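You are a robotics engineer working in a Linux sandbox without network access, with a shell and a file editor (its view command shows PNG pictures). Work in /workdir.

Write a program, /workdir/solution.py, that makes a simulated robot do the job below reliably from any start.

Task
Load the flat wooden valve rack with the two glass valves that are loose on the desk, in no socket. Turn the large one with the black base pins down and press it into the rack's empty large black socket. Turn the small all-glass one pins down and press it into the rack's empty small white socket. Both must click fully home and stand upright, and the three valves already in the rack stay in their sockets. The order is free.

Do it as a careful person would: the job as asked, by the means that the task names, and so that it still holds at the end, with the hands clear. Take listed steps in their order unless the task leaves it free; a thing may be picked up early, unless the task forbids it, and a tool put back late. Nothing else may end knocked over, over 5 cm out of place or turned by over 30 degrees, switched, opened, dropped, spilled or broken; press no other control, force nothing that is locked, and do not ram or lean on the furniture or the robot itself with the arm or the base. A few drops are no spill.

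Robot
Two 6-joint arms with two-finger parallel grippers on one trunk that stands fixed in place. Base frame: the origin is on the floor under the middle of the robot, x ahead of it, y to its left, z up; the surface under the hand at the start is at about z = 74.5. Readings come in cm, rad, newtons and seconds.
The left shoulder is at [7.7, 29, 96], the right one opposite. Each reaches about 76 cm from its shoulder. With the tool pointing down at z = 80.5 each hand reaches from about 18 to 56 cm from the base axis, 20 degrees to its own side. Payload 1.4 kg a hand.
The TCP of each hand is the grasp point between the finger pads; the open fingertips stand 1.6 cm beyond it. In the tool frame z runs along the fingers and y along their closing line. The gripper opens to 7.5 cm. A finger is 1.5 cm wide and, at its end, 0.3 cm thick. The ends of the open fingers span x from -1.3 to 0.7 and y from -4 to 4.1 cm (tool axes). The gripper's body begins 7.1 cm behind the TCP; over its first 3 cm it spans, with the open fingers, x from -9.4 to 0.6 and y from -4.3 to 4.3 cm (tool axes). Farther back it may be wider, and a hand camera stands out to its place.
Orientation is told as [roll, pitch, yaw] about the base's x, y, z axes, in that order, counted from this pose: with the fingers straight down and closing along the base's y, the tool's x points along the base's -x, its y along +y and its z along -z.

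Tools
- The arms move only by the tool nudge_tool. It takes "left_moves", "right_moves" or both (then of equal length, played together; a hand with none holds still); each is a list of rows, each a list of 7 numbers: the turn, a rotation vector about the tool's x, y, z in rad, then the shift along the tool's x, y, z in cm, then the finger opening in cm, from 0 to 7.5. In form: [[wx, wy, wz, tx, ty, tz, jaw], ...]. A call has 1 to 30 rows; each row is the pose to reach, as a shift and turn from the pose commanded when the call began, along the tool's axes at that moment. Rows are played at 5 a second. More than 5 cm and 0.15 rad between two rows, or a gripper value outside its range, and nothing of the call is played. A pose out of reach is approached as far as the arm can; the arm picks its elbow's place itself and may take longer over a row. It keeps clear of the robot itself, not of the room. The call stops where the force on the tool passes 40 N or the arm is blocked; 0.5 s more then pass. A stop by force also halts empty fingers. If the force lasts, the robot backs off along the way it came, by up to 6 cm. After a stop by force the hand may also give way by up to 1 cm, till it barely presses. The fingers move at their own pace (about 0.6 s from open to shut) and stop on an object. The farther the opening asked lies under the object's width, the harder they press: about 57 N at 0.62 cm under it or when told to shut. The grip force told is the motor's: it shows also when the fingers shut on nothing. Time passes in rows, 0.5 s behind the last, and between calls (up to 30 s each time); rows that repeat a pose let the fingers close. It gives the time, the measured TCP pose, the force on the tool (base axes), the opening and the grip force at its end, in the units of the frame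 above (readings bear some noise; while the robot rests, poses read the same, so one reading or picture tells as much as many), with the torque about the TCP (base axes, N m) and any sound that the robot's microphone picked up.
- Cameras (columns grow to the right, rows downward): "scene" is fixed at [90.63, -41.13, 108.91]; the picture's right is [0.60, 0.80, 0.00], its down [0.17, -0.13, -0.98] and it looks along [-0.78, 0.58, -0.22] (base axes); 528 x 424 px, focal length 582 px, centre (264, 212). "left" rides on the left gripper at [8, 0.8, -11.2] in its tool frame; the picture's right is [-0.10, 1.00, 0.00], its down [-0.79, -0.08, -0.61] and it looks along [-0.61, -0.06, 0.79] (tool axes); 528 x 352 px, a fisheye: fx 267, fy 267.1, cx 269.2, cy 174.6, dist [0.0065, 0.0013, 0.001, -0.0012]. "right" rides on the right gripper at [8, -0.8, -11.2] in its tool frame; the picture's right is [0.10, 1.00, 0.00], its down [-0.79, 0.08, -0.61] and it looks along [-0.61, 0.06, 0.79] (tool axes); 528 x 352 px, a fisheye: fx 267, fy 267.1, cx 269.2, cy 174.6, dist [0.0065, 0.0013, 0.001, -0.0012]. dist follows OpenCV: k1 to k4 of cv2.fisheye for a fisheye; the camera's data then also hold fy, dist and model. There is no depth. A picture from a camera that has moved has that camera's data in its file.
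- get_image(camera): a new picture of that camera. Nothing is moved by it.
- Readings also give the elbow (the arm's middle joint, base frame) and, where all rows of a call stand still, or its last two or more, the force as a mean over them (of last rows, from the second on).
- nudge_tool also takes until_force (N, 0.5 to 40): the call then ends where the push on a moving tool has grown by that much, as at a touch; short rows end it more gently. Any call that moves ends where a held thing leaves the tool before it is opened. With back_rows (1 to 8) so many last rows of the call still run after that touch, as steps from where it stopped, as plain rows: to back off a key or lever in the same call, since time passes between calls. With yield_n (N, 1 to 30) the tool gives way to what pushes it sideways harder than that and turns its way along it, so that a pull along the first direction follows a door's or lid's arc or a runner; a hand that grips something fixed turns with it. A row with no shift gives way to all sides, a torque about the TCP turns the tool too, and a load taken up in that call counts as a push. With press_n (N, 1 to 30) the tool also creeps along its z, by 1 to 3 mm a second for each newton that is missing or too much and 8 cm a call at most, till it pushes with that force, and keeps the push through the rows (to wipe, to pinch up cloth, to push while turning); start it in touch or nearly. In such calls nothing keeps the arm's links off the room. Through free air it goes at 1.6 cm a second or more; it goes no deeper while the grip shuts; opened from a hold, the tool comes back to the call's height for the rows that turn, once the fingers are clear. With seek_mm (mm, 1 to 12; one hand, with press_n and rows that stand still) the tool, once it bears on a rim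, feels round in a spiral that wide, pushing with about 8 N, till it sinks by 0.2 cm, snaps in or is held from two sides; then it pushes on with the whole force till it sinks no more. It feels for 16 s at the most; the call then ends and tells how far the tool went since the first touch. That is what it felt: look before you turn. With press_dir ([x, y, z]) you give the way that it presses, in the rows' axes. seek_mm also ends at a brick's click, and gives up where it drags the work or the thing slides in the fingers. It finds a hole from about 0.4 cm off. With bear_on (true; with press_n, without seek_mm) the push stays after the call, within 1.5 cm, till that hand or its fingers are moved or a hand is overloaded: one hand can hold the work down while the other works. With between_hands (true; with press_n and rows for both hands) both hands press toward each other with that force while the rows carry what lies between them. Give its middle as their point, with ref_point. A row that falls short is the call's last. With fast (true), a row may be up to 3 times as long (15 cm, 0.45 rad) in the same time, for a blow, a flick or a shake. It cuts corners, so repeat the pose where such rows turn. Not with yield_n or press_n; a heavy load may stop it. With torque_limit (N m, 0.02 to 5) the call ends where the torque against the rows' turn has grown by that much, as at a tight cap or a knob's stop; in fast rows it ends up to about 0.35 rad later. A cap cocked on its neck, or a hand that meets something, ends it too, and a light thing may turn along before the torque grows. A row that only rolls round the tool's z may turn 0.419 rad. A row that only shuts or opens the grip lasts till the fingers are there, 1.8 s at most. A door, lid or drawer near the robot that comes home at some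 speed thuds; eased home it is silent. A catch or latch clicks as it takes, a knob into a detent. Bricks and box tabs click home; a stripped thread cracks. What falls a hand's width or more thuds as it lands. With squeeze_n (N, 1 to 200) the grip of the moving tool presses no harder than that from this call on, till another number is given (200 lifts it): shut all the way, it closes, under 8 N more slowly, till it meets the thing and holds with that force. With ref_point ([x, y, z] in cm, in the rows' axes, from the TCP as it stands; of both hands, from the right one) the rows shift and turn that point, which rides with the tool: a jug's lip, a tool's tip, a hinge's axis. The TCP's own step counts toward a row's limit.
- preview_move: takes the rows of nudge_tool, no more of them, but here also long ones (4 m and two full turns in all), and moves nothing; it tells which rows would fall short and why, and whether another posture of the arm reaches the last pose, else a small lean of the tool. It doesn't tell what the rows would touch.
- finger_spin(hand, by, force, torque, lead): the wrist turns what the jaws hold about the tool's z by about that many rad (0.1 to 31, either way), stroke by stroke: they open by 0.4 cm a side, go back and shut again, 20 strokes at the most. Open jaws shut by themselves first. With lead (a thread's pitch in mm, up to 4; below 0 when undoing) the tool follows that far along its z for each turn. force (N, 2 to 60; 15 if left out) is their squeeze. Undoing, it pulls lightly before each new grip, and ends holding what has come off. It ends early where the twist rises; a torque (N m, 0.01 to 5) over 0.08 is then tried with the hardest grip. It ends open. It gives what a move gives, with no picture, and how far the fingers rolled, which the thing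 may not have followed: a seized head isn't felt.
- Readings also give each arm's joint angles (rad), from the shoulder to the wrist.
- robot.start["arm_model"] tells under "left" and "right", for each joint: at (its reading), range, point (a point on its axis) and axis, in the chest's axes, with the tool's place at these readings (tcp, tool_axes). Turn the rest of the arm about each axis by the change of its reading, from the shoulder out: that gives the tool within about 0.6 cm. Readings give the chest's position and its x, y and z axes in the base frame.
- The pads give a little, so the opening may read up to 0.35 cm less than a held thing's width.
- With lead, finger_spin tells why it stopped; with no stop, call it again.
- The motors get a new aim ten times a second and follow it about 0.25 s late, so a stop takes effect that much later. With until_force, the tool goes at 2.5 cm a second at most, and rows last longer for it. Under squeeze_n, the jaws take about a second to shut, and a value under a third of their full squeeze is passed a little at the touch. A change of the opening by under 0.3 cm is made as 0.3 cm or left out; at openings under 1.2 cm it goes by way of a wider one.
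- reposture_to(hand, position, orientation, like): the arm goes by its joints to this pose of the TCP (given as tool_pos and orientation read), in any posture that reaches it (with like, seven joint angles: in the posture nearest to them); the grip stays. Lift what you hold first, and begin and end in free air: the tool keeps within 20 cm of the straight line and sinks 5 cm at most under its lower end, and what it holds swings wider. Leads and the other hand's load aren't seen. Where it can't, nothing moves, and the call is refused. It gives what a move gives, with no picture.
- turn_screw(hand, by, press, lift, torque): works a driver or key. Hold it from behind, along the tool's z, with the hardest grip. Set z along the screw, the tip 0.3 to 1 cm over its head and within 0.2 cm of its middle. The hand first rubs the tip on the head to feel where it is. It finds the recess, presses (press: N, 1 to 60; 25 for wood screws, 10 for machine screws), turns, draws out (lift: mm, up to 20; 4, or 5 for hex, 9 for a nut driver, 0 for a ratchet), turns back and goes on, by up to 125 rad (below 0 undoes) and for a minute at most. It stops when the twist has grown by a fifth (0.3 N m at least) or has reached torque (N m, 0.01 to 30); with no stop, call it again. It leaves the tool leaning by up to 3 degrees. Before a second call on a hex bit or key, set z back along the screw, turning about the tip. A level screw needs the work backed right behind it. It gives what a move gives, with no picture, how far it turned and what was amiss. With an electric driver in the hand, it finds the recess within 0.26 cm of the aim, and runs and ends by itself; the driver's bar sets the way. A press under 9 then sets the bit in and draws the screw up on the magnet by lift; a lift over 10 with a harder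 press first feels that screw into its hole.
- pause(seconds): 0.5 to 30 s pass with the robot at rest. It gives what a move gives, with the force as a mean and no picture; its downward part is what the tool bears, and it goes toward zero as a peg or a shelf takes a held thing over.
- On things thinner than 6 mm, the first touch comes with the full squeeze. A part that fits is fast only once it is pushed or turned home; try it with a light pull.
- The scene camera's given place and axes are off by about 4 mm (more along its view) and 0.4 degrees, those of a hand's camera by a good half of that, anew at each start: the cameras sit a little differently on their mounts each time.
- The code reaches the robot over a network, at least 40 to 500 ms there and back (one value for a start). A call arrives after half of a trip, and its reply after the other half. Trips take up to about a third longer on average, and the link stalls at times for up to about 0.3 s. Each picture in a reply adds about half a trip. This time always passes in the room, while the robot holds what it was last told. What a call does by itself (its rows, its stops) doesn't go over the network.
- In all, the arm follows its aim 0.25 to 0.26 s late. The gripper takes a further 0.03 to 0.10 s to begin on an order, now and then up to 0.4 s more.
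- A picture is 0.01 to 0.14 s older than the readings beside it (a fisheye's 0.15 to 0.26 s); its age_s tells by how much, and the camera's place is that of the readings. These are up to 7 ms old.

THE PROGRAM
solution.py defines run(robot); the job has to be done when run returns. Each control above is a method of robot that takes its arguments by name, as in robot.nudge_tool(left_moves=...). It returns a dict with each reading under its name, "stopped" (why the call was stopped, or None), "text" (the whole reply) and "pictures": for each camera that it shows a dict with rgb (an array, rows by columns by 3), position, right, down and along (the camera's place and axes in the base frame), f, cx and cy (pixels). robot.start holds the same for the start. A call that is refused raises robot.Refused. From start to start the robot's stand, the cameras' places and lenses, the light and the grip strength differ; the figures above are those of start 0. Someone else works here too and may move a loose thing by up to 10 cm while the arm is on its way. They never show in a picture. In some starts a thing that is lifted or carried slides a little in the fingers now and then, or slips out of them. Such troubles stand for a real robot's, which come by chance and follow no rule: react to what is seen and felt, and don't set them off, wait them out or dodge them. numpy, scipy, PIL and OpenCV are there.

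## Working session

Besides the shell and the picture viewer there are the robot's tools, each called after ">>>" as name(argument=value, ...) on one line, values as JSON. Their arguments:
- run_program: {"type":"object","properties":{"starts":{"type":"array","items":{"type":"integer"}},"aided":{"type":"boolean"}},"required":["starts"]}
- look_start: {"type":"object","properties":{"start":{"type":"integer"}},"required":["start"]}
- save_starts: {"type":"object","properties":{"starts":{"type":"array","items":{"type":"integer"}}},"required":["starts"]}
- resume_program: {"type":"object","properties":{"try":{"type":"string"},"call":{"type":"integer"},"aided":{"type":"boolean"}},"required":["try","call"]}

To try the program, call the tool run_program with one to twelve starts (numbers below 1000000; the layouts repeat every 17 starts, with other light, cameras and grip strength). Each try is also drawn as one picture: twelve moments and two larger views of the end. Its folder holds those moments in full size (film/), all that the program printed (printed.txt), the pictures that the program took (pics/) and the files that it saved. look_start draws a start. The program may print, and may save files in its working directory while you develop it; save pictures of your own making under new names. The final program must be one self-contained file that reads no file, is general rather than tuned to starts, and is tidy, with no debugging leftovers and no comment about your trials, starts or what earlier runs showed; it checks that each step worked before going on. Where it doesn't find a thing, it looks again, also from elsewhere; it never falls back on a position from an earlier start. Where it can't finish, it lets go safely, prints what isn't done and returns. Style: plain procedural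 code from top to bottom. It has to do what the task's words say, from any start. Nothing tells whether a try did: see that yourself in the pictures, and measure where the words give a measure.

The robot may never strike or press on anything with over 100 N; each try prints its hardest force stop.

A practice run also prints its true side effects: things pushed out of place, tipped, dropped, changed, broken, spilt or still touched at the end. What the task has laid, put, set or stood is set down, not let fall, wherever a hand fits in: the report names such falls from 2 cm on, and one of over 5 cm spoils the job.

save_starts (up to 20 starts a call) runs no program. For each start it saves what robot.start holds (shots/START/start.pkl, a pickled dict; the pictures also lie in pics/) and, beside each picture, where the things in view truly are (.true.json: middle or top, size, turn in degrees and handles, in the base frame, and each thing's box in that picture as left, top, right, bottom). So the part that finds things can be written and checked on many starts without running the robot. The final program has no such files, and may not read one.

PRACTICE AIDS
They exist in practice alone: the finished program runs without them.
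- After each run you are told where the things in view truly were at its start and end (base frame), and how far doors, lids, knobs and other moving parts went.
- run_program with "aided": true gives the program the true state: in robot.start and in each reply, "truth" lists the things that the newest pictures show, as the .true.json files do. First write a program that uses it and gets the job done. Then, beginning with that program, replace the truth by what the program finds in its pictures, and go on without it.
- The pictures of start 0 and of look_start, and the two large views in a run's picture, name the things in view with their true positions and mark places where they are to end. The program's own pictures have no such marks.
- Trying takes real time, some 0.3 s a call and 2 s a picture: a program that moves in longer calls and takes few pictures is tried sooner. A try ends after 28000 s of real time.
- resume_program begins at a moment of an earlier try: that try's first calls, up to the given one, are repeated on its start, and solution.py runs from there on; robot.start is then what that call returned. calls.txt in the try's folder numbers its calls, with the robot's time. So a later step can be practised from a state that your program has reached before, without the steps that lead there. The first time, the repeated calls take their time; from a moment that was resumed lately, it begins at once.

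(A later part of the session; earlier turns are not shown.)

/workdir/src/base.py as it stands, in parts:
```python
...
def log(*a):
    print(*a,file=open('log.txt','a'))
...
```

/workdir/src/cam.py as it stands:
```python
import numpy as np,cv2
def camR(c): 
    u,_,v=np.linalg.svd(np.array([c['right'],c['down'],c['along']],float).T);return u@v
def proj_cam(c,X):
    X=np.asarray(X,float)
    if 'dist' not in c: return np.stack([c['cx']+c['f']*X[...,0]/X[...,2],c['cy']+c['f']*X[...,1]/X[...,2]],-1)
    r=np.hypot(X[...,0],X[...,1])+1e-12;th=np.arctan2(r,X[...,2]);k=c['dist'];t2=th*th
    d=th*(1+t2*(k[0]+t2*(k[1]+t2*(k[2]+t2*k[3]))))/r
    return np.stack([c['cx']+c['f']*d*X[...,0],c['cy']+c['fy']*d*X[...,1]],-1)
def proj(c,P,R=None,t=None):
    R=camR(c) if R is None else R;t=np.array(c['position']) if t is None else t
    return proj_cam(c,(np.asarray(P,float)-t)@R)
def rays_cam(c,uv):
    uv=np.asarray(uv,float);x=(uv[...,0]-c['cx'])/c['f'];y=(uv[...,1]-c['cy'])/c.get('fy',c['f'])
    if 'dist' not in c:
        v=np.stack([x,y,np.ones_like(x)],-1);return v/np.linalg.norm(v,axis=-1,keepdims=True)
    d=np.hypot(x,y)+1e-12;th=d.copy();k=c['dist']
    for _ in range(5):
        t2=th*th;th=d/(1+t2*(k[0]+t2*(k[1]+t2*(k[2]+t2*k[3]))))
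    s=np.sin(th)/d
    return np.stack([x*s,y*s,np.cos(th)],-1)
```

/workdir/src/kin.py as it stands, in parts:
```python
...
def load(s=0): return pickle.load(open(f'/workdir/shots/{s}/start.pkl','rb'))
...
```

>>> run_program(starts=[0,7], aided=true)

```text
start 0: the program ran to its end; ended at 57 s after 31 calls; force stops 0; side effects: none; picture: runs/005_start0/film.png
truly, at the start (base frame, cm): right octal rack socket middle [53.0, 5.0, 77.5], turned -90.0 degrees; right noval rack socket middle [53.5, -6.0, 77.1], turned -90.0 degrees; power valve middle [38.0, 2.0, 79.2], turned -90.0 degrees; driver valve middle [38.0, -12.0, 77.3], turned -90.0 degrees; spare rectifier valve middle [53.0, 11.0, 81.5], turned -90.0 degrees; spare power valve middle [53.0, 17.0, 81.7], turned -90.0 degrees; glass fuse middle [48.7, 1.0, 77.9], turned -90.0 degrees; blackened fuse middle [48.7, -3.5, 77.9], turned -90.0 degrees; valve rack middle [51.5, 5.0, 75.6], turned -90.0 degrees; spare preamp valve middle [53.5, -0.5, 79.8], turned -90.0 degrees; glass beaker middle [58.0, 25.5, 80.0], turned -90.0 degrees; valve type knob middle [66.1, 7.0, 82.9], turned to -0.0 degrees (shut -50.0, open 100.0); dummy load middle [55.7, -34.0, 78.1], turned -90.0 degrees; lid middle [62.5, 36.0, 85.3], turned -80.0 degrees; speaker plug middle [47.8, -42.0, 75.2], turned -177.0 degrees; amplifier plug middle [65.5, -22.8, 79.3], turned -90.0 degrees
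truly, at the end (base frame, cm): right octal rack socket middle [53.0, 5.0, 77.5], turned -90.0 degrees; right noval rack socket middle [53.5, -6.0, 77.1], turned -90.0 degrees; speaker plug middle [47.8, -42.0, 75.2], turned -177.0 degrees; paint brush middle [52.0, 44.0, 75.3], turned -82.0 degrees; dummy load middle [55.7, -34.0, 78.1], turned -90.0 degrees; driver valve middle [38.0, -12.0, 77.3], turned -90.0 degrees; spare power valve middle [53.0, 17.0, 81.7], turned -90.0 degrees; lid middle [62.5, 36.0, 85.3], turned -80.0 degrees; glass beaker middle [58.0, 25.5, 80.0], turned -90.0 degrees; speaker lead middle [52.4, -56.5, 74.8]; alcohol bottle middle [62.5, 36.0, 80.1], turned -80.0 degrees; spare rectifier valve middle [53.0, 11.0, 81.5], turned -90.0 degrees; power valve middle [38.0, 2.0, 79.2], turned -90.0 degrees
truly, parts that move: valve type knob turns from -50 (shut) to 100 (open) degrees: -0 at the start, -0 to -0 on the way, -0 at the end; test button slides from 0 (shut) to 2 (open) mm: -0 at the start, -0 to -0 on the way, -0 at the end; bench outlet switch turns from -12 (shut) to 12 (open) degrees: -12 at the start, -12 to -12 on the way, -12 at the end; valve tester switch turns from -12 (shut) to 12 (open) degrees: -12 at the start, -12 to -12 on the way, -12 at the end

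start 7: the program ran to its end; ended at 53 s after 31 calls; force stops 0; side effects: none; picture: runs/005_start7/film.png
truly, at the start (base frame, cm): right octal rack socket middle [53.0, 15.0, 77.5], turned -90.0 degrees; right noval rack socket middle [53.5, 4.0, 77.1], turned -90.0 degrees; driver valve middle [38.0, -2.0, 77.3], turned -90.0 degrees; power valve middle [38.0, 12.0, 79.2], turned -90.0 degrees; blackened fuse middle [48.7, 6.5, 77.9], turned -90.0 degrees; dummy load middle [55.7, -24.0, 78.1], turned -90.0 degrees; spare preamp valve middle [53.5, 9.5, 79.8], turned -90.0 degrees; speaker plug middle [47.8, -32.0, 75.2], turned -177.0 degrees; paint brush middle [52.0, 54.0, 75.3], turned -82.0 degrees; amplifier plug middle [65.5, -12.8, 79.3], turned -90.0 degrees; valve rack middle [51.5, 15.0, 75.6], turned -90.0 degrees; bench outlet switch middle [65.9, -5.0, 78.4], turned to -12.0 degrees (shut -12.0, open 12.0); spare power valve middle [53.0, 27.0, 81.7], turned -90.0 degrees; lid middle [62.5, 46.0, 85.3], turned -80.0 degrees; glass beaker middle [58.0, 35.5, 80.0], turned -90.0 degrees; test button middle [66.7, 5.5, 82.2], slid to -0.0 (shut 0.0, open 0.2)
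truly, at the end (base frame, cm): right octal rack socket middle [53.0, 15.0, 77.5], turned -90.0 degrees; right noval rack socket middle [53.5, 4.0, 77.1], turned -90.0 degrees; speaker plug middle [47.8, -32.0, 75.2], turned -177.0 degrees; spare power valve middle [53.0, 27.0, 81.7], turned -90.0 degrees; power valve middle [38.0, 12.0, 79.2], turned -90.0 degrees; spare rectifier valve middle [53.0, 21.0, 81.5], turned -90.0 degrees; speaker lead middle [52.4, -46.5, 74.8]; glass beaker middle [58.0, 35.5, 80.0], turned -90.0 degrees; dummy load middle [55.7, -24.0, 78.1], turned -90.0 degrees; paint brush middle [52.0, 54.0, 75.3], turned -82.0 degrees; lid middle [62.5, 46.0, 85.3], turned -80.0 degrees; valve rack middle [51.5, 15.0, 75.6], turned -90.0 degrees; alcohol bottle middle [62.5, 46.0, 80.1], turned -80.0 degrees; amplifier cord middle [61.1, -47.8, 76.8]; driver valve middle [38.0, -2.0, 77.3], turned -90.0 degrees; spare preamp valve middle [53.5, 9.5, 79.8], turned -90.0 degrees
truly, parts that move: bench outlet switch turns from -12 (shut) to 12 (open) degrees: -12 at the start, -12 to -12 on the way, -12 at the end; test button slides from 0 (shut) to 2 (open) mm: -0 at the start, -0 to -0 on the way, -0 at the end; valve type knob turns from -50 (shut) to 100 (open) degrees: -0 at the start, -0 to -0 on the way, -0 at the end; valve tester switch turns from -12 (shut) to 12 (open) degrees: -12 at the start, -12 to -12 on the way, -12 at the end
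```

```bash
cd /workdir; cat > o1.py <<'E'
import sys,pickle,glob;sys.path.insert(0,'src')
from cam import *
ims=[]
for f in sorted(glob.glob(sys.argv[1]+'/s*_*.pkl'))[:14]:
    c=pickle.load(open(f,'rb'))
    X,Y=np.meshgrid(np.arange(58,20,-0.125),np.arange(30,-20,-0.125),indexing='ij')
    uv=proj(c,np.stack([X,Y,74.5+0*X],-1)).astype(np.float32)
    ims.append(cv2.remap(c['rgb'][:,:,::-1],uv[...,0],uv[...,1],cv2.INTER_LINEAR))
ims+= [ims[0]*0]*2
cv2.imwrite('v/a.png',np.vstack([np.hstack(ims[i:i+4]) for i in range(0,16,4)]))
E
python3 o1.py runs/005_start7
```

```text
(no output)
```

View /workdir/v/a.png

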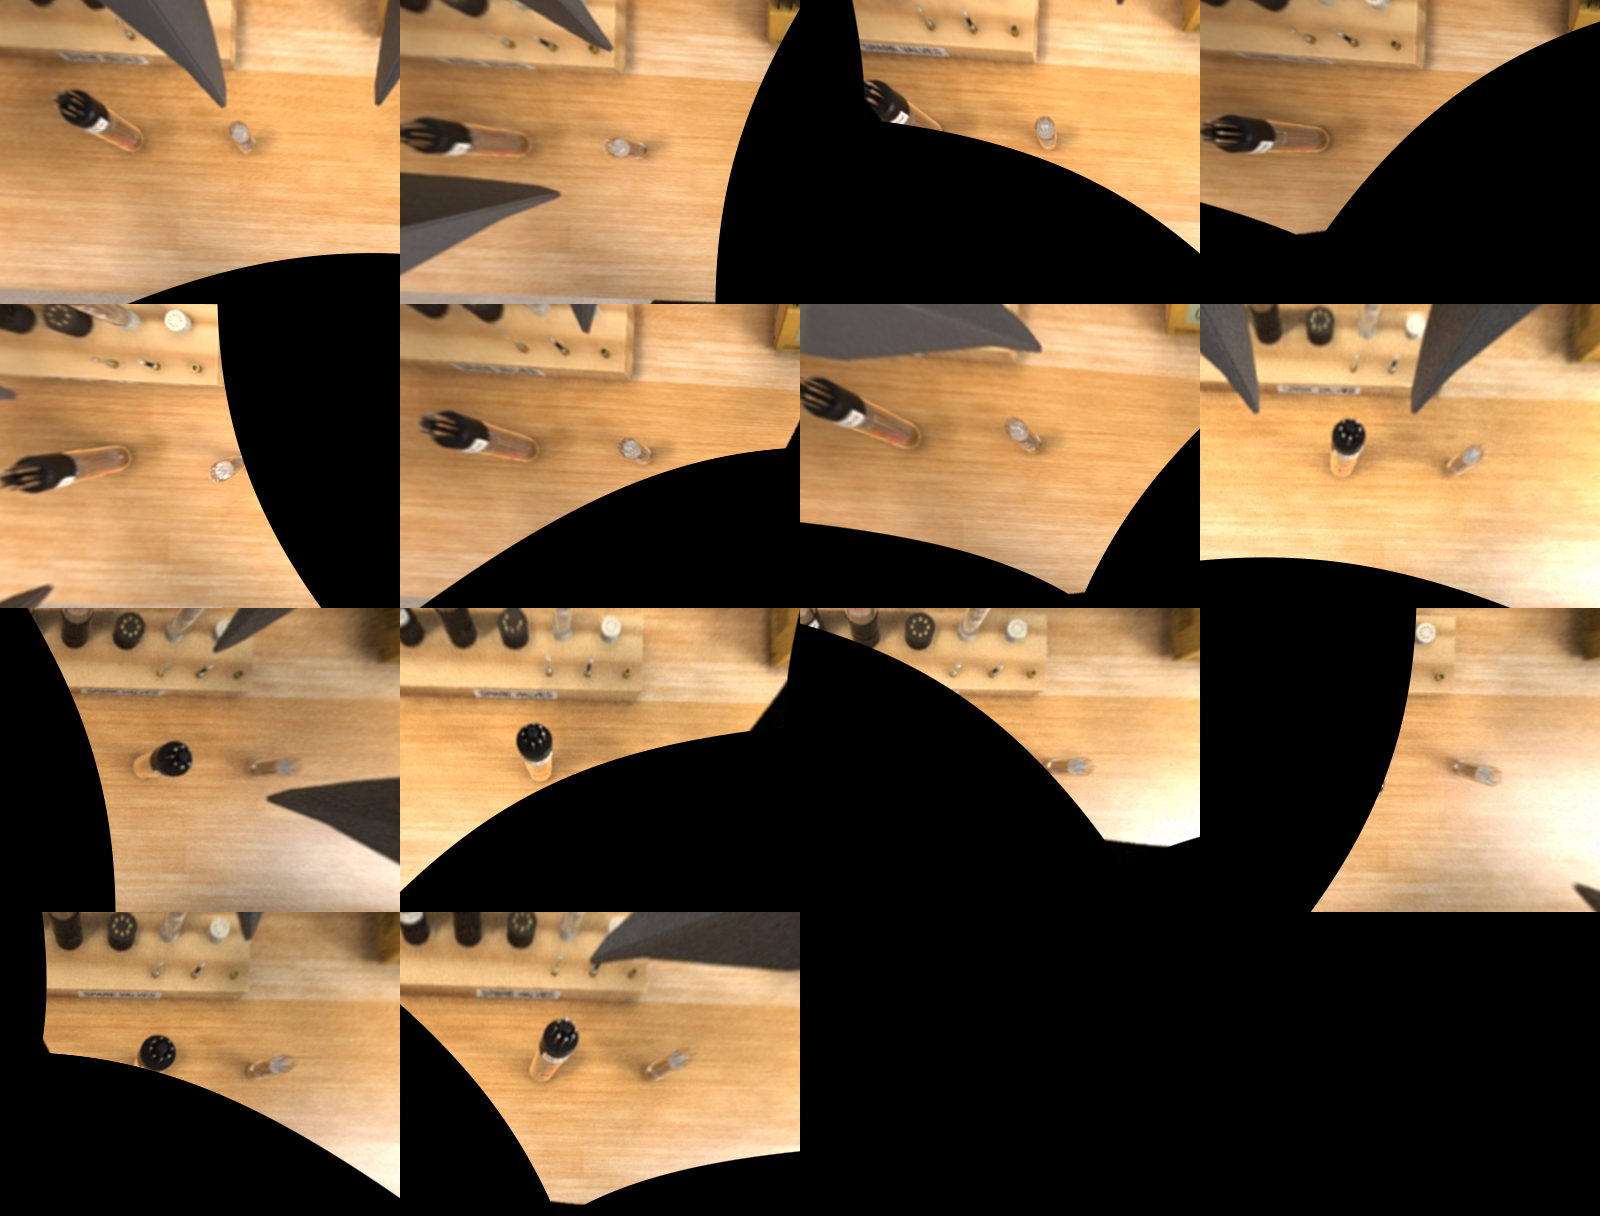

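```bash
cd /workdir; cat > s1.py <<'E'
import sys,pickle,glob,time;sys.path.insert(0,'src')
from cam import *
V=[pickle.load(open(f,'rb')) for f in sorted(glob.glob(sys.argv[1]+'/s*_*.pkl'))]
hand=np.zeros((352,528),np.uint8)
cv2.fillPoly(hand,[np.array([(205,120),(225,140),(222,250),(320,245),(320,130),(345,120),(400,180),(465,250),(430,352),(120,352),(80,250),(150,180)])],1)
def ortho(c,z=74.5,st=0.1):
    X,Y=np.meshgrid(np.arange(58,20,-st),np.arange(35,-25,-st),indexing='ij')
    uv=proj(c,np.stack([X,Y,z+0*X],-1)).astype(np.float32)
    g=np.log(c['rgb'].astype(np.float32).mean(2)+10)
    ok=cv2.remap(1-hand,uv[...,0],uv[...,1],cv2.INTER_NEAREST)
    o=cv2.remap(g,uv[...,0],uv[...,1],cv2.INTER_CUBIC,borderMode=cv2.BORDER_REPLICATE)
    o=cv2.GaussianBlur(o,(0,0),0.8)-cv2.GaussianBlur(o,(0,0),(5))
    o=o/np.sqrt(cv2.GaussianBlur(o*o,(0,0),10)+0.005**2)
    return o*ok,ok
O=[ortho(c) for c in V]
cv2.imwrite('v/a.png',np.vstack([np.hstack([np.clip(128+50*O[i][0],0,255) for i in r]) for r in[(0,1),(7,8)]]))
sift=cv2.SIFT_create(contrastThreshold=0.02)
t=time.time()
F=[sift.detectAndCompute(np.clip(128+50*o,0,255).astype(np.uint8),ok) for o,ok in O]
print([len(f[0]) for f in F],time.time()-t)
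bf=cv2.BFMatcher()
for i in range(len(V)):
    s=''
    for j in range(len(V)):
        if j<=i: s+='    ';continue
        m=[a for a,b in bf.knnMatch(F[i][1],F[j][1],k=2) if a.distance<0.9*b.distance]
        a=np.array([F[i][0][x.queryIdx].pt for x in m]);b=np.array([F[j][0][x.trainIdx].pt for x in m]);k=np.linalg.norm(a-b,axis=1)<70
        H,inl=cv2.estimateAffine2D(a[k],b[k],ransacReprojThreshold=3) if k.sum()>4 else (None,np.zeros(1))
        s+='%4d'%inl.sum()
    print(s)
print(time.time()-t)
E
python3 s1.py runs/005_start7
```

```text
[3791, 2571, 2333, 1815, 2063, 2737, 2656, 4909, 3526, 3025, 2457, 3333, 3438, 3494] 1.0833666324615479
     116 145  41 106  97 160  51  40  27  10  28   8  49
         131  93 127 179 218  28  17  27  20  35  11  22
              60  29 145 170   9  11  13  30  26  18  14
                  42 106  50  20  14  23  12  14  15  19
                      77 115  27  24  10   6  28   8  49
                         162  39  20  27  17  23  16  22
                              48  16  14  22  25  10  37
                                  28  42  25  22  30  62
                                      15  50  40  39  31
                                          39  20  37  30
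                                              27  38  11
                                                  10  17
                                                      43
                                                        
6.558961629867554[ WARN:0@0.333] global loadsave.cpp:1063 imwrite_ Unsupported depth image for selected encoder is fallbacked to CV_8U.
```

View /workdir/v/a.png

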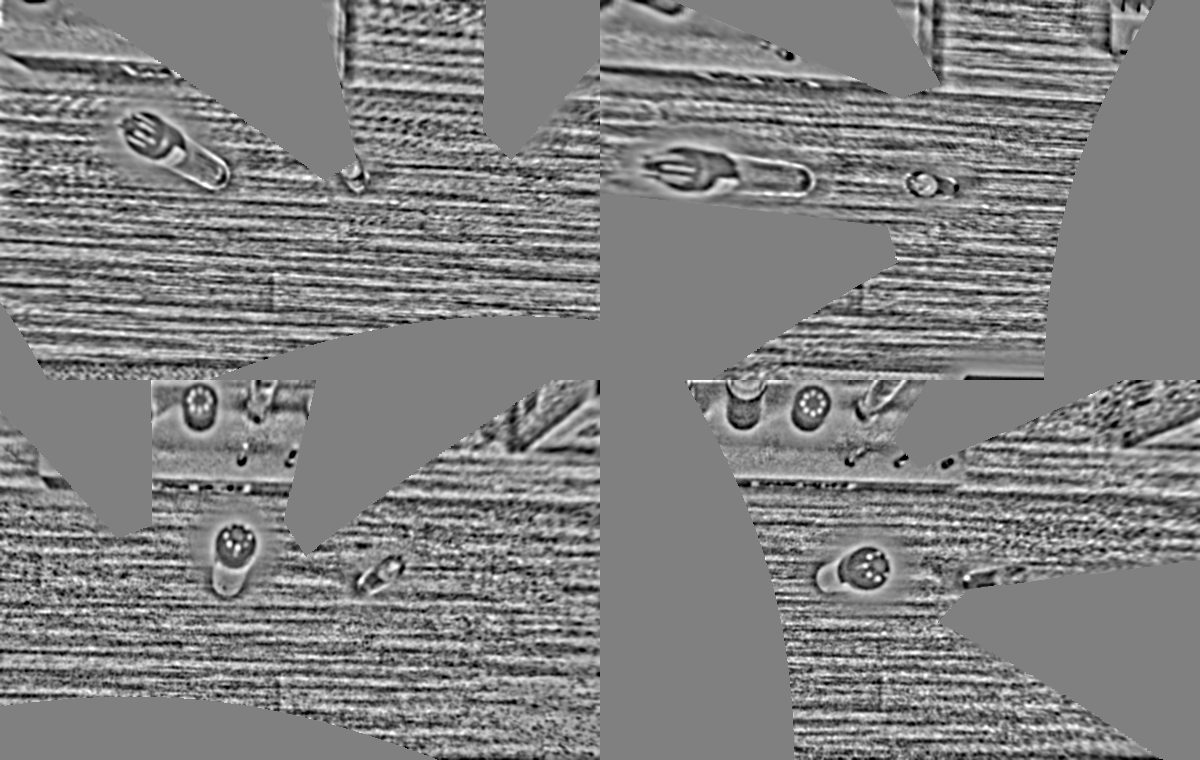

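```bash
cd /workdir; cat > src/a_head.py <<'E'
import cv2
import numpy as np
from scipy.ndimage import gaussian_filter, map_coordinates
from scipy.optimize import least_squares
from scipy.spatial.transform import Rotation

HANDS = ("left", "right")
JOINTS = [0, 1, 3, 4, 5, 6]
UP = np.array([0.0, 0.0, 1.0])
DOWN = np.diag([-1.0, 1.0, -1.0])
FLIP = np.diag([1.0, -1.0, -1.0])

state = {}


# ---------------------------------------------------------------- geometry

def turn(vector):
    return Rotation.from_rotvec(vector).as_matrix()


def turn_of(matrix):
    return Rotation.from_matrix(matrix).as_rotvec()


def about_z(degrees):
    return turn([0, 0, np.radians(degrees)])


def unit(vector):
    return vector / np.linalg.norm(vector, axis=-1, keepdims=True)


def nearest_turn(matrix):
    u, _, v = np.linalg.svd(np.array(matrix, float))
    return u @ v


def leaning(yaw, lean):
    """Tool axes with the fingers down, leaning by `lean` degrees toward the heading `yaw`."""
    return about_z(yaw) @ turn([0, -np.radians(lean), 0]) @ DOWN


# ---------------------------------------------------------------- arms

def forward(hand, q):
    """Tool axes, TCP, and the points and axes of the six joints at the joint angles q."""
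    model, chest = state["model"][hand], state["chest"]
    R, shift, points, axes = np.eye(3), np.zeros(3), [], []
    for angle, k in zip(q, JOINTS):
        axis, point = unit(np.array(model["axis"][k])), np.array(model["point"][k])
        points.append(R @ point + shift + chest)
        axes.append(R @ axis)
        step = turn(axis * (angle - model["at"][k]))
        shift, R = shift + R @ (point - step @ point), R @ step
    tool = nearest_turn(model["tool_axes"]).T
    return R @ tool, R @ model["tcp"] + shift + chest, np.array(points), np.array(axes)


def inverse(hand, R, p):
    """Joint angles for (arrays of) tool poses, and how far they stay from the joints' ends (rad)."""
    model = state["model"][hand]
    P, A, at, ends = (np.array(model[k])[JOINTS] for k in ("point", "axis", "at", "range"))
    side, out = A[0, 2], np.cross(A[1], UP)
    wrist = P[4] + A[4] * np.dot(P[5] - P[4], A[4])
    chain = np.array([P[1], P[2], P[3], wrist]) - P[0]
    chain = np.c_[chain @ out, chain[:, 2]]
    links = np.diff(chain, axis=0)
    length, slope = np.linalg.norm(links, axis=1), np.arctan2(*links.T) % (2 * np.pi)
    slope[0] = np.arctan2(*links[0])
    W = p + R @ (np.array(model["tool_axes"]) @ (wrist - model["tcp"])) - P[0] - state["chest"]
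    heading, z = np.arctan2(W[..., 1], W[..., 0]), R[..., 2]
    radial = np.stack([np.cos(heading), np.sin(heading), 0 * heading], -1)
    pitch = (np.arctan2((z * radial).sum(-1), z[..., 2]) + 1) % (2 * np.pi) - 1
    swing = np.arcsin(np.clip((z * np.cross(UP, radial)).sum(-1), -1, 1))
    r = np.hypot(W[..., 0], W[..., 1]) - length[2] * np.sin(pitch) - chain[0, 0]
    h = W[..., 2] - length[2] * np.cos(pitch) - chain[0, 1]
    cosine = (r * r + h * h - length[0] ** 2 - length[1] ** 2) / (2 * length[0] * length[1])
    bend = np.arccos(np.clip(cosine, -1, 1))
    lift = np.arctan2(r, h) - np.arctan2(length[1] * np.sin(bend), length[0] + length[1] * np.cos(bend))
    x = radial * np.cos(pitch)[..., None] - UP * np.sin(pitch)[..., None]
    roll = np.arctan2((np.cross(x, R[..., 0]) * z).sum(-1), (x * R[..., 0]).sum(-1))
    q = np.stack([side * heading, at[1] + lift - slope[0], at[2] + bend - slope[1] + slope[0],
                  at[3] + pitch - lift - bend - slope[2] + slope[1], np.pi / 2 - side * swing, side * roll], -1)
    margin = np.minimum(np.minimum(q - ends[:, 0], ends[:, 1] - q).min(-1), bend - 0.2)
    return q, np.where(np.abs(cosine) < 1, margin, -np.abs(cosine))


def read_joints(hand):
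    return np.array(state["reading"][hand + "_joint angles"])[JOINTS]


def read_pose(hand):
    reading = state["reading"]
    R = Rotation.from_euler("xyz", reading[hand + "_orientation"]).as_matrix() @ DOWN
    return R, np.array(reading[hand + "_tool_pos"], float)


def weight_torques(hand, q):
    """Rough torques (N m) that the arm's own weight puts on its joints."""
    R, _, P, A = forward(hand, q)
    masses = [(1, 1.4, (P[1] + P[2]) / 2), (2, 1.0, (P[2] + P[3]) / 2), (3, 0.5, P[4]), (5, 0.9, P[5] + 4 * R[:, 2])]
    return np.array([sum(-0.0981 * mass * A[j] @ np.cross(at - P[j], UP) for last, mass, at in masses if last >= j)
                     for j in range(6)])


E
cat > src/b_cam.py <<'E'
# ---------------------------------------------------------------- cameras

def project(view, points):
    """Pixels of base-frame points in a hand camera's picture."""
    X = (np.asarray(points, float) - view["c"]) @ view["R"]
    r = np.hypot(X[..., 0], X[..., 1]) + 1e-9
    angle = np.arctan2(r, X[..., 2])
    scale = angle * np.polyval(view["lens"], angle * angle) / r
    return view["centre"] + view["focal"] * X[..., :2] * scale[..., None]


def own_rays(view, pixels):
    """Rays through pixels, in the camera's own axes."""
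    xy = (np.asarray(pixels, float) - view["centre"]) / view["focal"]
    bent = np.linalg.norm(xy, axis=-1, keepdims=True) + 1e-9
    angle = bent
    for _ in range(4):
        angle = bent / np.polyval(view["lens"], angle * angle)
    return np.concatenate([xy / bent * np.sin(angle), np.cos(angle)], -1)


def make_view(hand, picture):
    R, p = read_pose(hand)
    q = read_joints(hand)
    axes = nearest_turn([picture["right"], picture["down"], picture["along"]]).T
    view = {"hand": hand, "q": q, "load": weight_torques(hand, q), "play": np.zeros(6),
            "mount": (R.T @ axes, R.T @ (picture["position"] - p)),
            "rgb": np.asarray(picture["rgb"], np.float32), "opening": state["reading"][hand + "_opening"],
            "centre": np.array([picture["cx"], picture["cy"]]), "focal": np.array([picture["f"], picture["fy"]]),
            "lens": np.r_[np.array(picture["dist"])[::-1], 1.0]}
    place_view(view)
    return view


def joint_errors(hand, load):
    errors = state["errors"][hand]
    return errors[:6] + errors[6:12] * load


def place_view(view):
    """Sets the camera's true place from the joint readings and what is known of their errors."""
    hand = view["hand"]
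    errors = state["errors"][hand]
    R, p, points, axes = forward(hand, view["q"] + joint_errors(hand, view["load"]) + view["play"])
    view["tool"] = R, p
    view["R"] = R @ turn(errors[12:15]) @ view["mount"][0]
    view["c"] = p + R @ (view["mount"][1] + errors[15:18])
    view["by_joint"] = np.vstack([axes.T, np.cross(axes, view["c"] - points).T])


def finger_outline(side, opening):
    """Corner points of one finger in the tool frame."""
    y = opening / 2
    return np.array([[x, side * (y + out), z] for x, out, z in FINGER])


def free_of_hand(view):
    """Mask of the pixels that the camera's own gripper and the lens's rim leave free."""
    rows, columns = view["rgb"].shape[:2]
    mask = np.zeros((rows, columns), np.uint8)
    cv2.circle(mask, tuple(int(v) for v in view["centre"]), int(1.06 * view["focal"][0]), 1, -1)
    R, p = view["tool"]
    for part in (finger_outline(-1, view["opening"]), finger_outline(1, view["opening"]), PALM):
        points = (part[:, None] + part[None]).reshape(-1, 3) / 2
        outline = cv2.convexHull(project(view, p + points @ R.T).astype(np.int32))
        cv2.fillPoly(mask, [outline], 0)
    return cv2.erode(mask, np.ones((11, 11), np.uint8))


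E
cat > src/c_cal.py <<'E'
# ---------------------------------------------------------------- calibration on the desk's grain

def desk_points(cells):
    cells = np.asarray(cells, float)
    return np.concatenate([DESK_CORNER + cells * CELL, np.full(cells.shape[:-1] + (1,), state["desk"])], -1)


def grain_map(view):
    """The picture laid flat on the desk, with only its fine pattern left, and where that is valid."""
    points = desk_points(np.stack(np.indices(DESK_CELLS), -1))
    pixels = project(view, points).astype(np.float32)
    valid = cv2.remap(free_of_hand(view), pixels, None, cv2.INTER_NEAREST)
    valid &= unit(view["c"] - points)[..., 2] > 0.45
    flat = cv2.remap(np.log(view["rgb"].mean(2) + 10), pixels, None, cv2.INTER_CUBIC, borderMode=cv2.BORDER_REPLICATE)
    fine = cv2.GaussianBlur(flat, (0, 0), 0.9) - cv2.GaussianBlur(flat, (0, 0), 4)
    return fine / np.sqrt(cv2.GaussianBlur(fine * fine, (0, 0), 6) + 0.005 ** 2) * valid, valid


def match_grain(first, second, reach):
    """Patches of one grain map found again in another: both places and a weight matrix for each."""
    half, found = 18, []
    padded = np.pad(second[0], reach)
    whole = [cv2.erode(valid, np.ones((2 * half, 2 * half), np.uint8), borderValue=0) for _, valid in (first, second)]
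    for i in range(half, DESK_CELLS[0] - half, 24):
        for j in range(half, DESK_CELLS[1] - half, 30):
            if not (whole[0][i, j] and second[1][i, j]):
                continue
            score = cv2.matchTemplate(padded[i - half:i + half + 2 * reach + 1, j - half:j + half + 2 * reach + 1],
                                      first[0][i - half:i + half + 1, j - half:j + half + 1], cv2.TM_CCORR)
            score /= (2 * half + 1) ** 2
            a, b = np.unravel_index(score.argmax(), score.shape)
            if score[a, b] < 0.25 or min(a, b) < 1 or max(a, b) >= 2 * reach:
                continue
            s = score[a - 1:a + 2, b - 1:b + 2].astype(float)
            cross = (s[2, 2] + s[0, 0] - s[0, 2] - s[2, 0]) / 4
            bend = -np.array([[s[0, 1] + s[2, 1] - 2 * s[1, 1], cross], [cross, s[1, 0] + s[1, 2] - 2 * s[1, 1]]])
            if np.linalg.eigvalsh(bend)[0] > 1e-3:
                shift = np.array([a, b]) - reach + np.linalg.solve(bend, [s[2, 1] - s[0, 1], s[1, 2] - s[1, 0]]) / 2
                found.append([i, j, i + shift[0], j + shift[1], *np.linalg.cholesky(bend).T.ravel()])
    if len(found) < 8:
        return np.zeros((0, 8))
    found = np.array(found)
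    warp, agree = cv2.estimateAffine2D(found[:, :2].copy(), found[:, 2:4].copy(), ransacReprojThreshold=3)
    if warp is None or agree.sum() < 8 or np.abs(warp[:, :2] - np.eye(2)).max() > 0.2:
        return np.zeros((0, 8))
    return found[agree.ravel() > 0]


def desk_hits(view, rays, column, size):
    """Where rays meet the desk, and the derivatives of that by all unknowns of the calibration."""
    d = rays @ view["R"].T
    reach = (state["desk"] - view["c"][2]) / d[:, 2]
    along = np.eye(3)[:2] - (d[:, :2] / d[:, 2:])[:, :, None] * UP
    by_turn = along @ np.cross(np.eye(3)[None], (d * reach[:, None])[:, None]).transpose(0, 2, 1)
    by_joint = np.concatenate([by_turn, along], 2) @ view["by_joint"]
    J = np.zeros((len(d), 2, size))
    first = 18 * HANDS.index(view["hand"])
    J[:, :, first:first + 18] = np.concatenate(
        [by_joint, by_joint * view["load"], by_turn @ view["tool"][0], along @ view["tool"][0]], 2)
    J[:, :, 36] = d[:, :2] / d[:, 2:]
    J[:, :, column:column + 6] = by_joint
    return view["c"][:2] + d[:, :2] * reach[:, None], J


def calibrate(views, reaches):
    """Fits the joints' and camera mounts' errors so that all pictures agree on the desk's grain.
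    Returns the number of patches that each picture shares with the others."""
    size = 37 + 6 * len(views)
    spread = np.r_[ERROR_SPREAD, ERROR_SPREAD, 0.3, np.tile(PLAY_SPREAD, len(views))]
    expected = np.r_[ERROR_MEAN, ERROR_MEAN, DESK_HEIGHT, np.zeros(size - 37)]
    for reach in reaches:
        maps = [grain_map(view) for view in views]
        links, shared = [], np.zeros(len(views), int)
        for i in range(len(views)):
            for j in range(i):
                found = match_grain(maps[i], maps[j], reach)
                if len(found):
                    rays = [own_rays(views[k], project(views[k], desk_points(found[:, c:c + 2])))
                            for k, c in ((i, 0), (j, 2))]
                    links.append((i, j, *rays, found[:, 4:].reshape(-1, 2, 2) / 0.03))
                    shared[[i, j]] += len(found)
        for soft in np.geomspace(reach, 1.5, 8):
            x = np.r_[state["errors"]["left"], state["errors"]["right"], state["desk"],
                      np.ravel([view["play"] for view in views])]
            H, g = np.diag(spread ** -2), (x - expected) / spread ** 2
            for i, j, rays_i, rays_j, weight in links:
                a, Ja = desk_hits(views[i], rays_i, 37 + 6 * i, size)
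                b, Jb = desk_hits(views[j], rays_j, 37 + 6 * j, size)
                miss = (weight @ (a - b)[..., None])[..., 0]
                trust = 1 / (1 + (miss * miss).sum(1) / soft ** 2)
                J = (weight @ (Ja - Jb) * trust[:, None, None]).reshape(-1, size)
                H += J.T @ J
                g += J.T @ (miss * trust[:, None]).ravel()
            x -= np.linalg.solve(H, g)
            state["errors"], state["desk"] = {"left": x[:18], "right": x[18:36]}, x[36]
            for view, play in zip(views, x[37:].reshape(-1, 6)):
                view["play"] = play
                place_view(view)
    return shared


E
cat > src/a_const.py <<'E'
# Gripper, in the tool frame: a finger's corners as (x, outward from the pad, z), and the body.
FINGER = [(-0.3, 0, 1.7), (0.4, 0.3, 1.7), (0.7, 0, 0.0), (0.8, 1.2, -2.5), (0.8, 0, -7.1), (0.8, 2.9, -6.0),
          (-1.4, 0, 0.0), (-6.0, 0, -6.5), (-6.0, 2.9, -6.5)]
PALM = np.array([(x, y, z) for x in (-9.4, 0.6) for y in (-5.0, 5.0) for z in (-7.1, -12.0)])

# The desk in front of the robot, as a grid of cells.
DESK_HEIGHT, DESK_CORNER, DESK_CELLS, CELL = 74.5, np.array([18.0, -30.0]), (240, 560), 0.125

# An arm's errors: joint offsets, joint give (rad per N m), the camera mount's turn and shift.
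ERROR_MEAN = np.zeros(18)
ERROR_SPREAD = np.r_[np.radians([2, 2, 2, 3, 3, 3]), np.radians([0.01, 0.15, 0.2, 0.6, 0.6, 0.6]), [0.004] * 3, [0.2] * 3]
PLAY_SPREAD = np.radians([0.15, 0.1, 0.1, 0.2, 0.2, 0.2])


E
cat > dev.py <<'E'
import sys,pickle,glob,time,os
exec(''.join(open('/workdir/src/'+f).read() for f in sorted(os.listdir('/workdir/src')) if f[1]=='_' and f[0] in 'abcdefg' and f.endswith('.py')),globals())
np.set_printoptions(precision=2,suppress=True,linewidth=170)
def init(run):
    st=pickle.load(open(run+'/start.pkl','rb'))
    state.update(model=st['arm_model'],chest=np.array([0,0,96.0]),errors={h:ERROR_MEAN.copy() for h in HANDS},desk=DESK_HEIGHT,reading=st)
    return st
def loadv(f):
    d=pickle.load(open(f,'rb'));state['reading']=d['read'];v=make_view(d['cam'],d);v['truth']={t['name']:t for t in d['truth'] or []};v['file']=f
    return v
def draw(v,curves,sc=1.5,box=None):
    im=cv2.resize(v['rgb'][:,:,::-1].astype(np.uint8),None,fx=sc,fy=sc,interpolation=cv2.INTER_CUBIC)
    for P in curves:
        uv=np.round(((project(v,P)+.5)*sc-.5)*8).astype(np.int32)
        if len(uv)==1: cv2.circle(im,tuple(uv[0]),8,(0,0,255),-1,cv2.LINE_AA,3)
        else: cv2.polylines(im,[uv],False,(0,255,0),1,cv2.LINE_AA,3)
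    if box is not None:
        u,h=project(v,box[0]),box[1];M=np.array([[1,0,-(u[0]-h)*sc],[0,1,-(u[1]-h)*sc]]).round()
        im=cv2.warpAffine(im,M,(int(2*h*sc),int(2*h*sc)))
    return im
def truth_curves(v):
    a=np.linspace(0,2*np.pi,30);out=[]
    for n,t in v['truth'].items():
        if n=='valve rack':
            x,y,_=t['centre'];C=np.array([[x-4.5,y-15,76.7],[x+4.5,y-15,76.7],[x+4.5,y+15,76.7],[x-4.5,y+15,76.7],[x-4.5,y-15,76.7]])
            out+=[np.linspace(C[i],C[i+1],20) for i in range(4)]
        elif ('valve' in n or 'socket' in n) and 'size' in t and 'tester' not in n:
            out+=[np.c_[t['centre'][0]+t['size'][0]/2*np.cos(a),t['centre'][1]+t['size'][0]/2*np.sin(a),z+0*a] for z in t['foot_top_z']]
    return out
def mont(ims,nc,name='a'):
    ims=list(ims)
    while len(ims)%nc: ims.append(ims[0]*0)
    cv2.imwrite(f'/workdir/v/{name}.png',np.vstack([np.hstack(ims[i:i+nc]) for i in range(0,len(ims),nc)]))
E
cat > c1.py <<'E'
from dev import *
run=sys.argv[1];init(run)
V=[loadv(f) for f in sorted(glob.glob(run+'/s*_sv.pkl'))]
for reach in(40,12,6):
    t=time.time();print(calibrate(V,[reach]),time.time()-t,state['desk'])
    for h in HANDS:
        e=state['errors'][h];print(' ',h,np.degrees(e[:6]),np.degrees(e[6:12]),np.degrees(e[12:15]),e[15:])
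print('play',np.degrees([v['play'] for v in V]).std(0))
ims=[]
for i in(0,3,4,7,10,11):
    v=V[i];v['rgb']=v['rgb']*(0.6+0.4*free_of_hand(v)[...,None]);ims.append(draw(v,truth_curves(v),1))
mont(ims,3)
E
python3 c1.py runs/005_start0; python3 c1.py runs/005_start7
```

```text
Traceback (most recent call last):
  File "/workdir/c1.py", line 1, in <module>
    from dev import *
  File "/workdir/dev.py", line 2, in <module>
    exec(''.join(open('/workdir/src/'+f).read() for f in sorted(os.listdir('/workdir/src')) if f[1]=='_' and f[0] in 'abcdefg' and f.endswith('.py')),globals())
    ~~~~^^^^^^^^^^^^^^^^^^^^^^^^^^^^^^^^^^^^^^^^^^^^^^^^^^^^^^^^^^^^^^^^^^^^^^^^^^^^^^^^^^^^^^^^^^^^^^^^^^^^^^^^^^^^^^^^^^^^^^^^^^^^^^^^^^^^^^^^^^^^^^^^^^^^^^^^
  File "<string>", line 4, in <module>
NameError: name 'np' is not defined
Traceback (most recent call last):
  File "/workdir/c1.py", line 1, in <module>
    from dev import *
  File "/workdir/dev.py", line 2, in <module>
    exec(''.join(open('/workdir/src/'+f).read() for f in sorted(os.listdir('/workdir/src')) if f[1]=='_' and f[0] in 'abcdefg' and f.endswith('.py')),globals())
    ~~~~^^^^^^^^^^^^^^^^^^^^^^^^^^^^^^^^^^^^^^^^^^^^^^^^^^^^^^^^^^^^^^^^^^^^^^^^^^^^^^^^^^^^^^^^^^^^^^^^^^^^^^^^^^^^^^^^^^^^^^^^^^^^^^^^^^^^^^^^^^^^^^^^^^^^^^^^
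  File "<string>", line 4, in <module>
NameError: name 'np' is not defined
```

View /workdir/v/a.png

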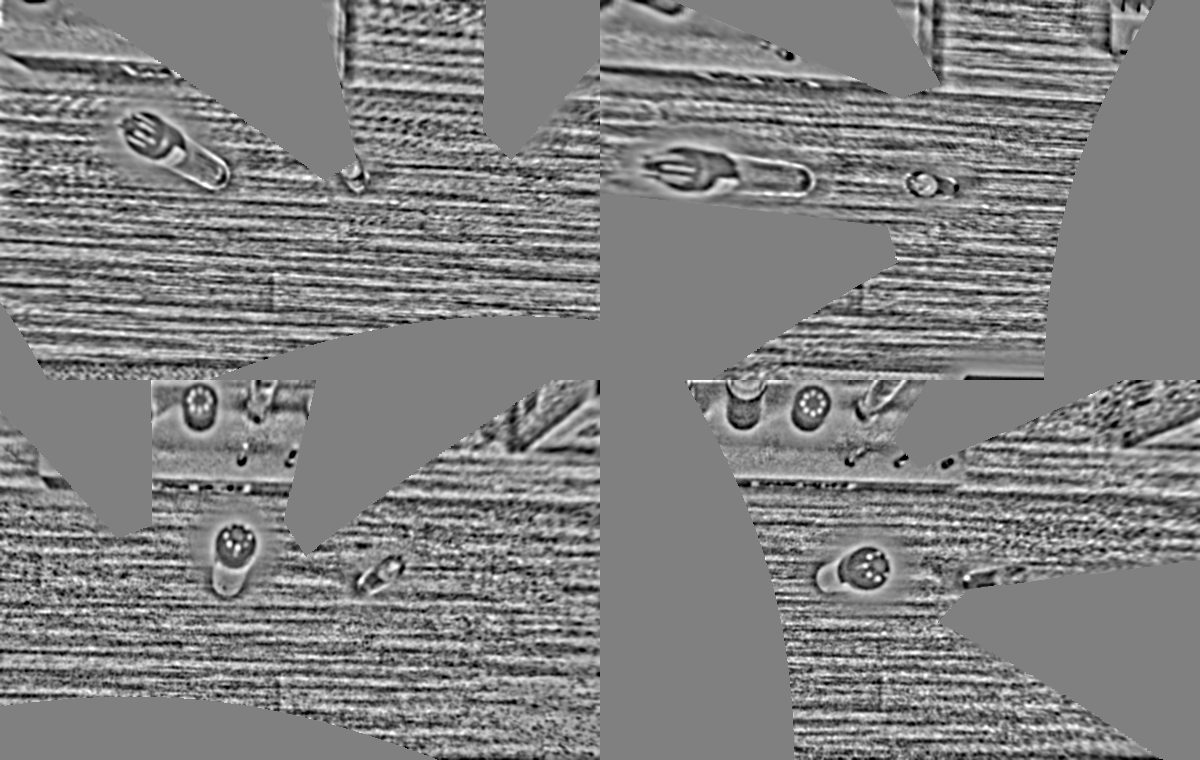

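```bash
cd /workdir; python3 - <<'E'
s=open('src/a_head.py').read()
i=s.index('state = {}')
open('src/a_0.py','w').write(s[:i]); open('src/a_head.py','w').write(s[i:])
E
mv src/a_const.py src/a_1const.py; python3 c1.py runs/005_start0; python3 c1.py runs/005_start7
```

```text
[443 235 150 160 269 254 346 455 245 182 109 189 176 315] 0.8410768508911133 74.79229306704686
  left [-0.41 -0.22  0.23  2.14  0.19  3.35] [0.   0.02 0.07 0.54 0.37 0.  ] [0.1  0.05 0.02] [ 0.26 -0.13 -0.34]
  right [-0.24 -0.81  1.41 -0.34 -1.57  0.09] [ 0.   -0.01  0.18  0.41  0.16 -0.  ] [-0.13 -0.03  0.02] [-0.13 -0.04  0.01]
[530 340 219 194 308 344 400 530 355 228 186 295 330 429] 1.6894547939300537 74.73619465579526
  left [-0.54 -0.31  0.35  2.11  0.2   3.4 ] [0.   0.   0.11 0.5  0.4  0.  ] [ 0.12 -0.01  0.01] [ 0.31 -0.08 -0.4 ]
  right [-0.17 -0.66  1.23 -0.21 -1.65  0.  ] [ 0.   -0.02  0.18  0.48  0.28  0.  ] [-0.09 -0.05  0.01] [-0.1  -0.02  0.03]
[562 362 226 226 326 361 426 573 373 242 191 313 370 457] 1.4275774955749512 74.74801902980074
  left [-0.58 -0.4   0.42  2.08  0.2   3.38] [ 0.   -0.    0.12  0.5   0.46  0.  ] [ 0.12 -0.01  0.01] [ 0.3  -0.08 -0.39]
  right [-0.1  -0.59  1.17 -0.21 -1.66  0.05] [ 0.   -0.03  0.18  0.48  0.29  0.  ] [-0.07 -0.05  0.01] [-0.1  -0.02  0.03]
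play [0.12 0.04 0.04 0.12 0.1  0.1 ]
[456 279 197 105 258 283 292 424 255 108 153 251 228 339] 0.7716035842895508 74.7396283107557
  left [ 1.31 -0.15 -0.03 -0.93 -0.1   0.77] [0.   0.   0.02 0.32 0.38 0.  ] [0.   0.04 0.07] [-0.06 -0.28  0.08]
  right [-1.68  0.26  0.44  1.88 -0.79 -2.98] [ 0.   -0.04  0.12  0.32  0.03  0.  ] [-0.21  0.18 -0.06] [ 0.21  0.14 -0.14]
[538 359 272 213 310 377 486 557 303 172 184 313 299 385] 1.5496139526367188 74.71692094607486
  left [ 1.33 -0.38  0.2  -0.96 -0.03  0.78] [ 0.   -0.    0.02  0.34  0.38  0.  ] [0.03 0.02 0.06] [-0.03 -0.23  0.08]
  right [-1.74  0.46  0.04  2.24 -0.87 -3.04] [ 0.   -0.05  0.14  0.31  0.17  0.  ] [-0.2   0.18 -0.06] [ 0.23  0.14 -0.12]
[572 373 275 233 323 391 505 585 332 188 186 338 303 414] 1.449329137802124 74.73003175797832
  left [ 1.33 -0.28  0.29 -1.14 -0.    0.81] [ 0.   -0.02  0.04  0.33  0.34  0.  ] [0.04 0.02 0.06] [-0.04 -0.23  0.05]
  right [-1.72  0.6  -0.03  2.19 -0.88 -3.05] [ 0.   -0.06  0.14  0.34  0.18  0.  ] [-0.19  0.17 -0.07] [ 0.22  0.15 -0.11]
play [0.11 0.05 0.03 0.08 0.1  0.09]
```

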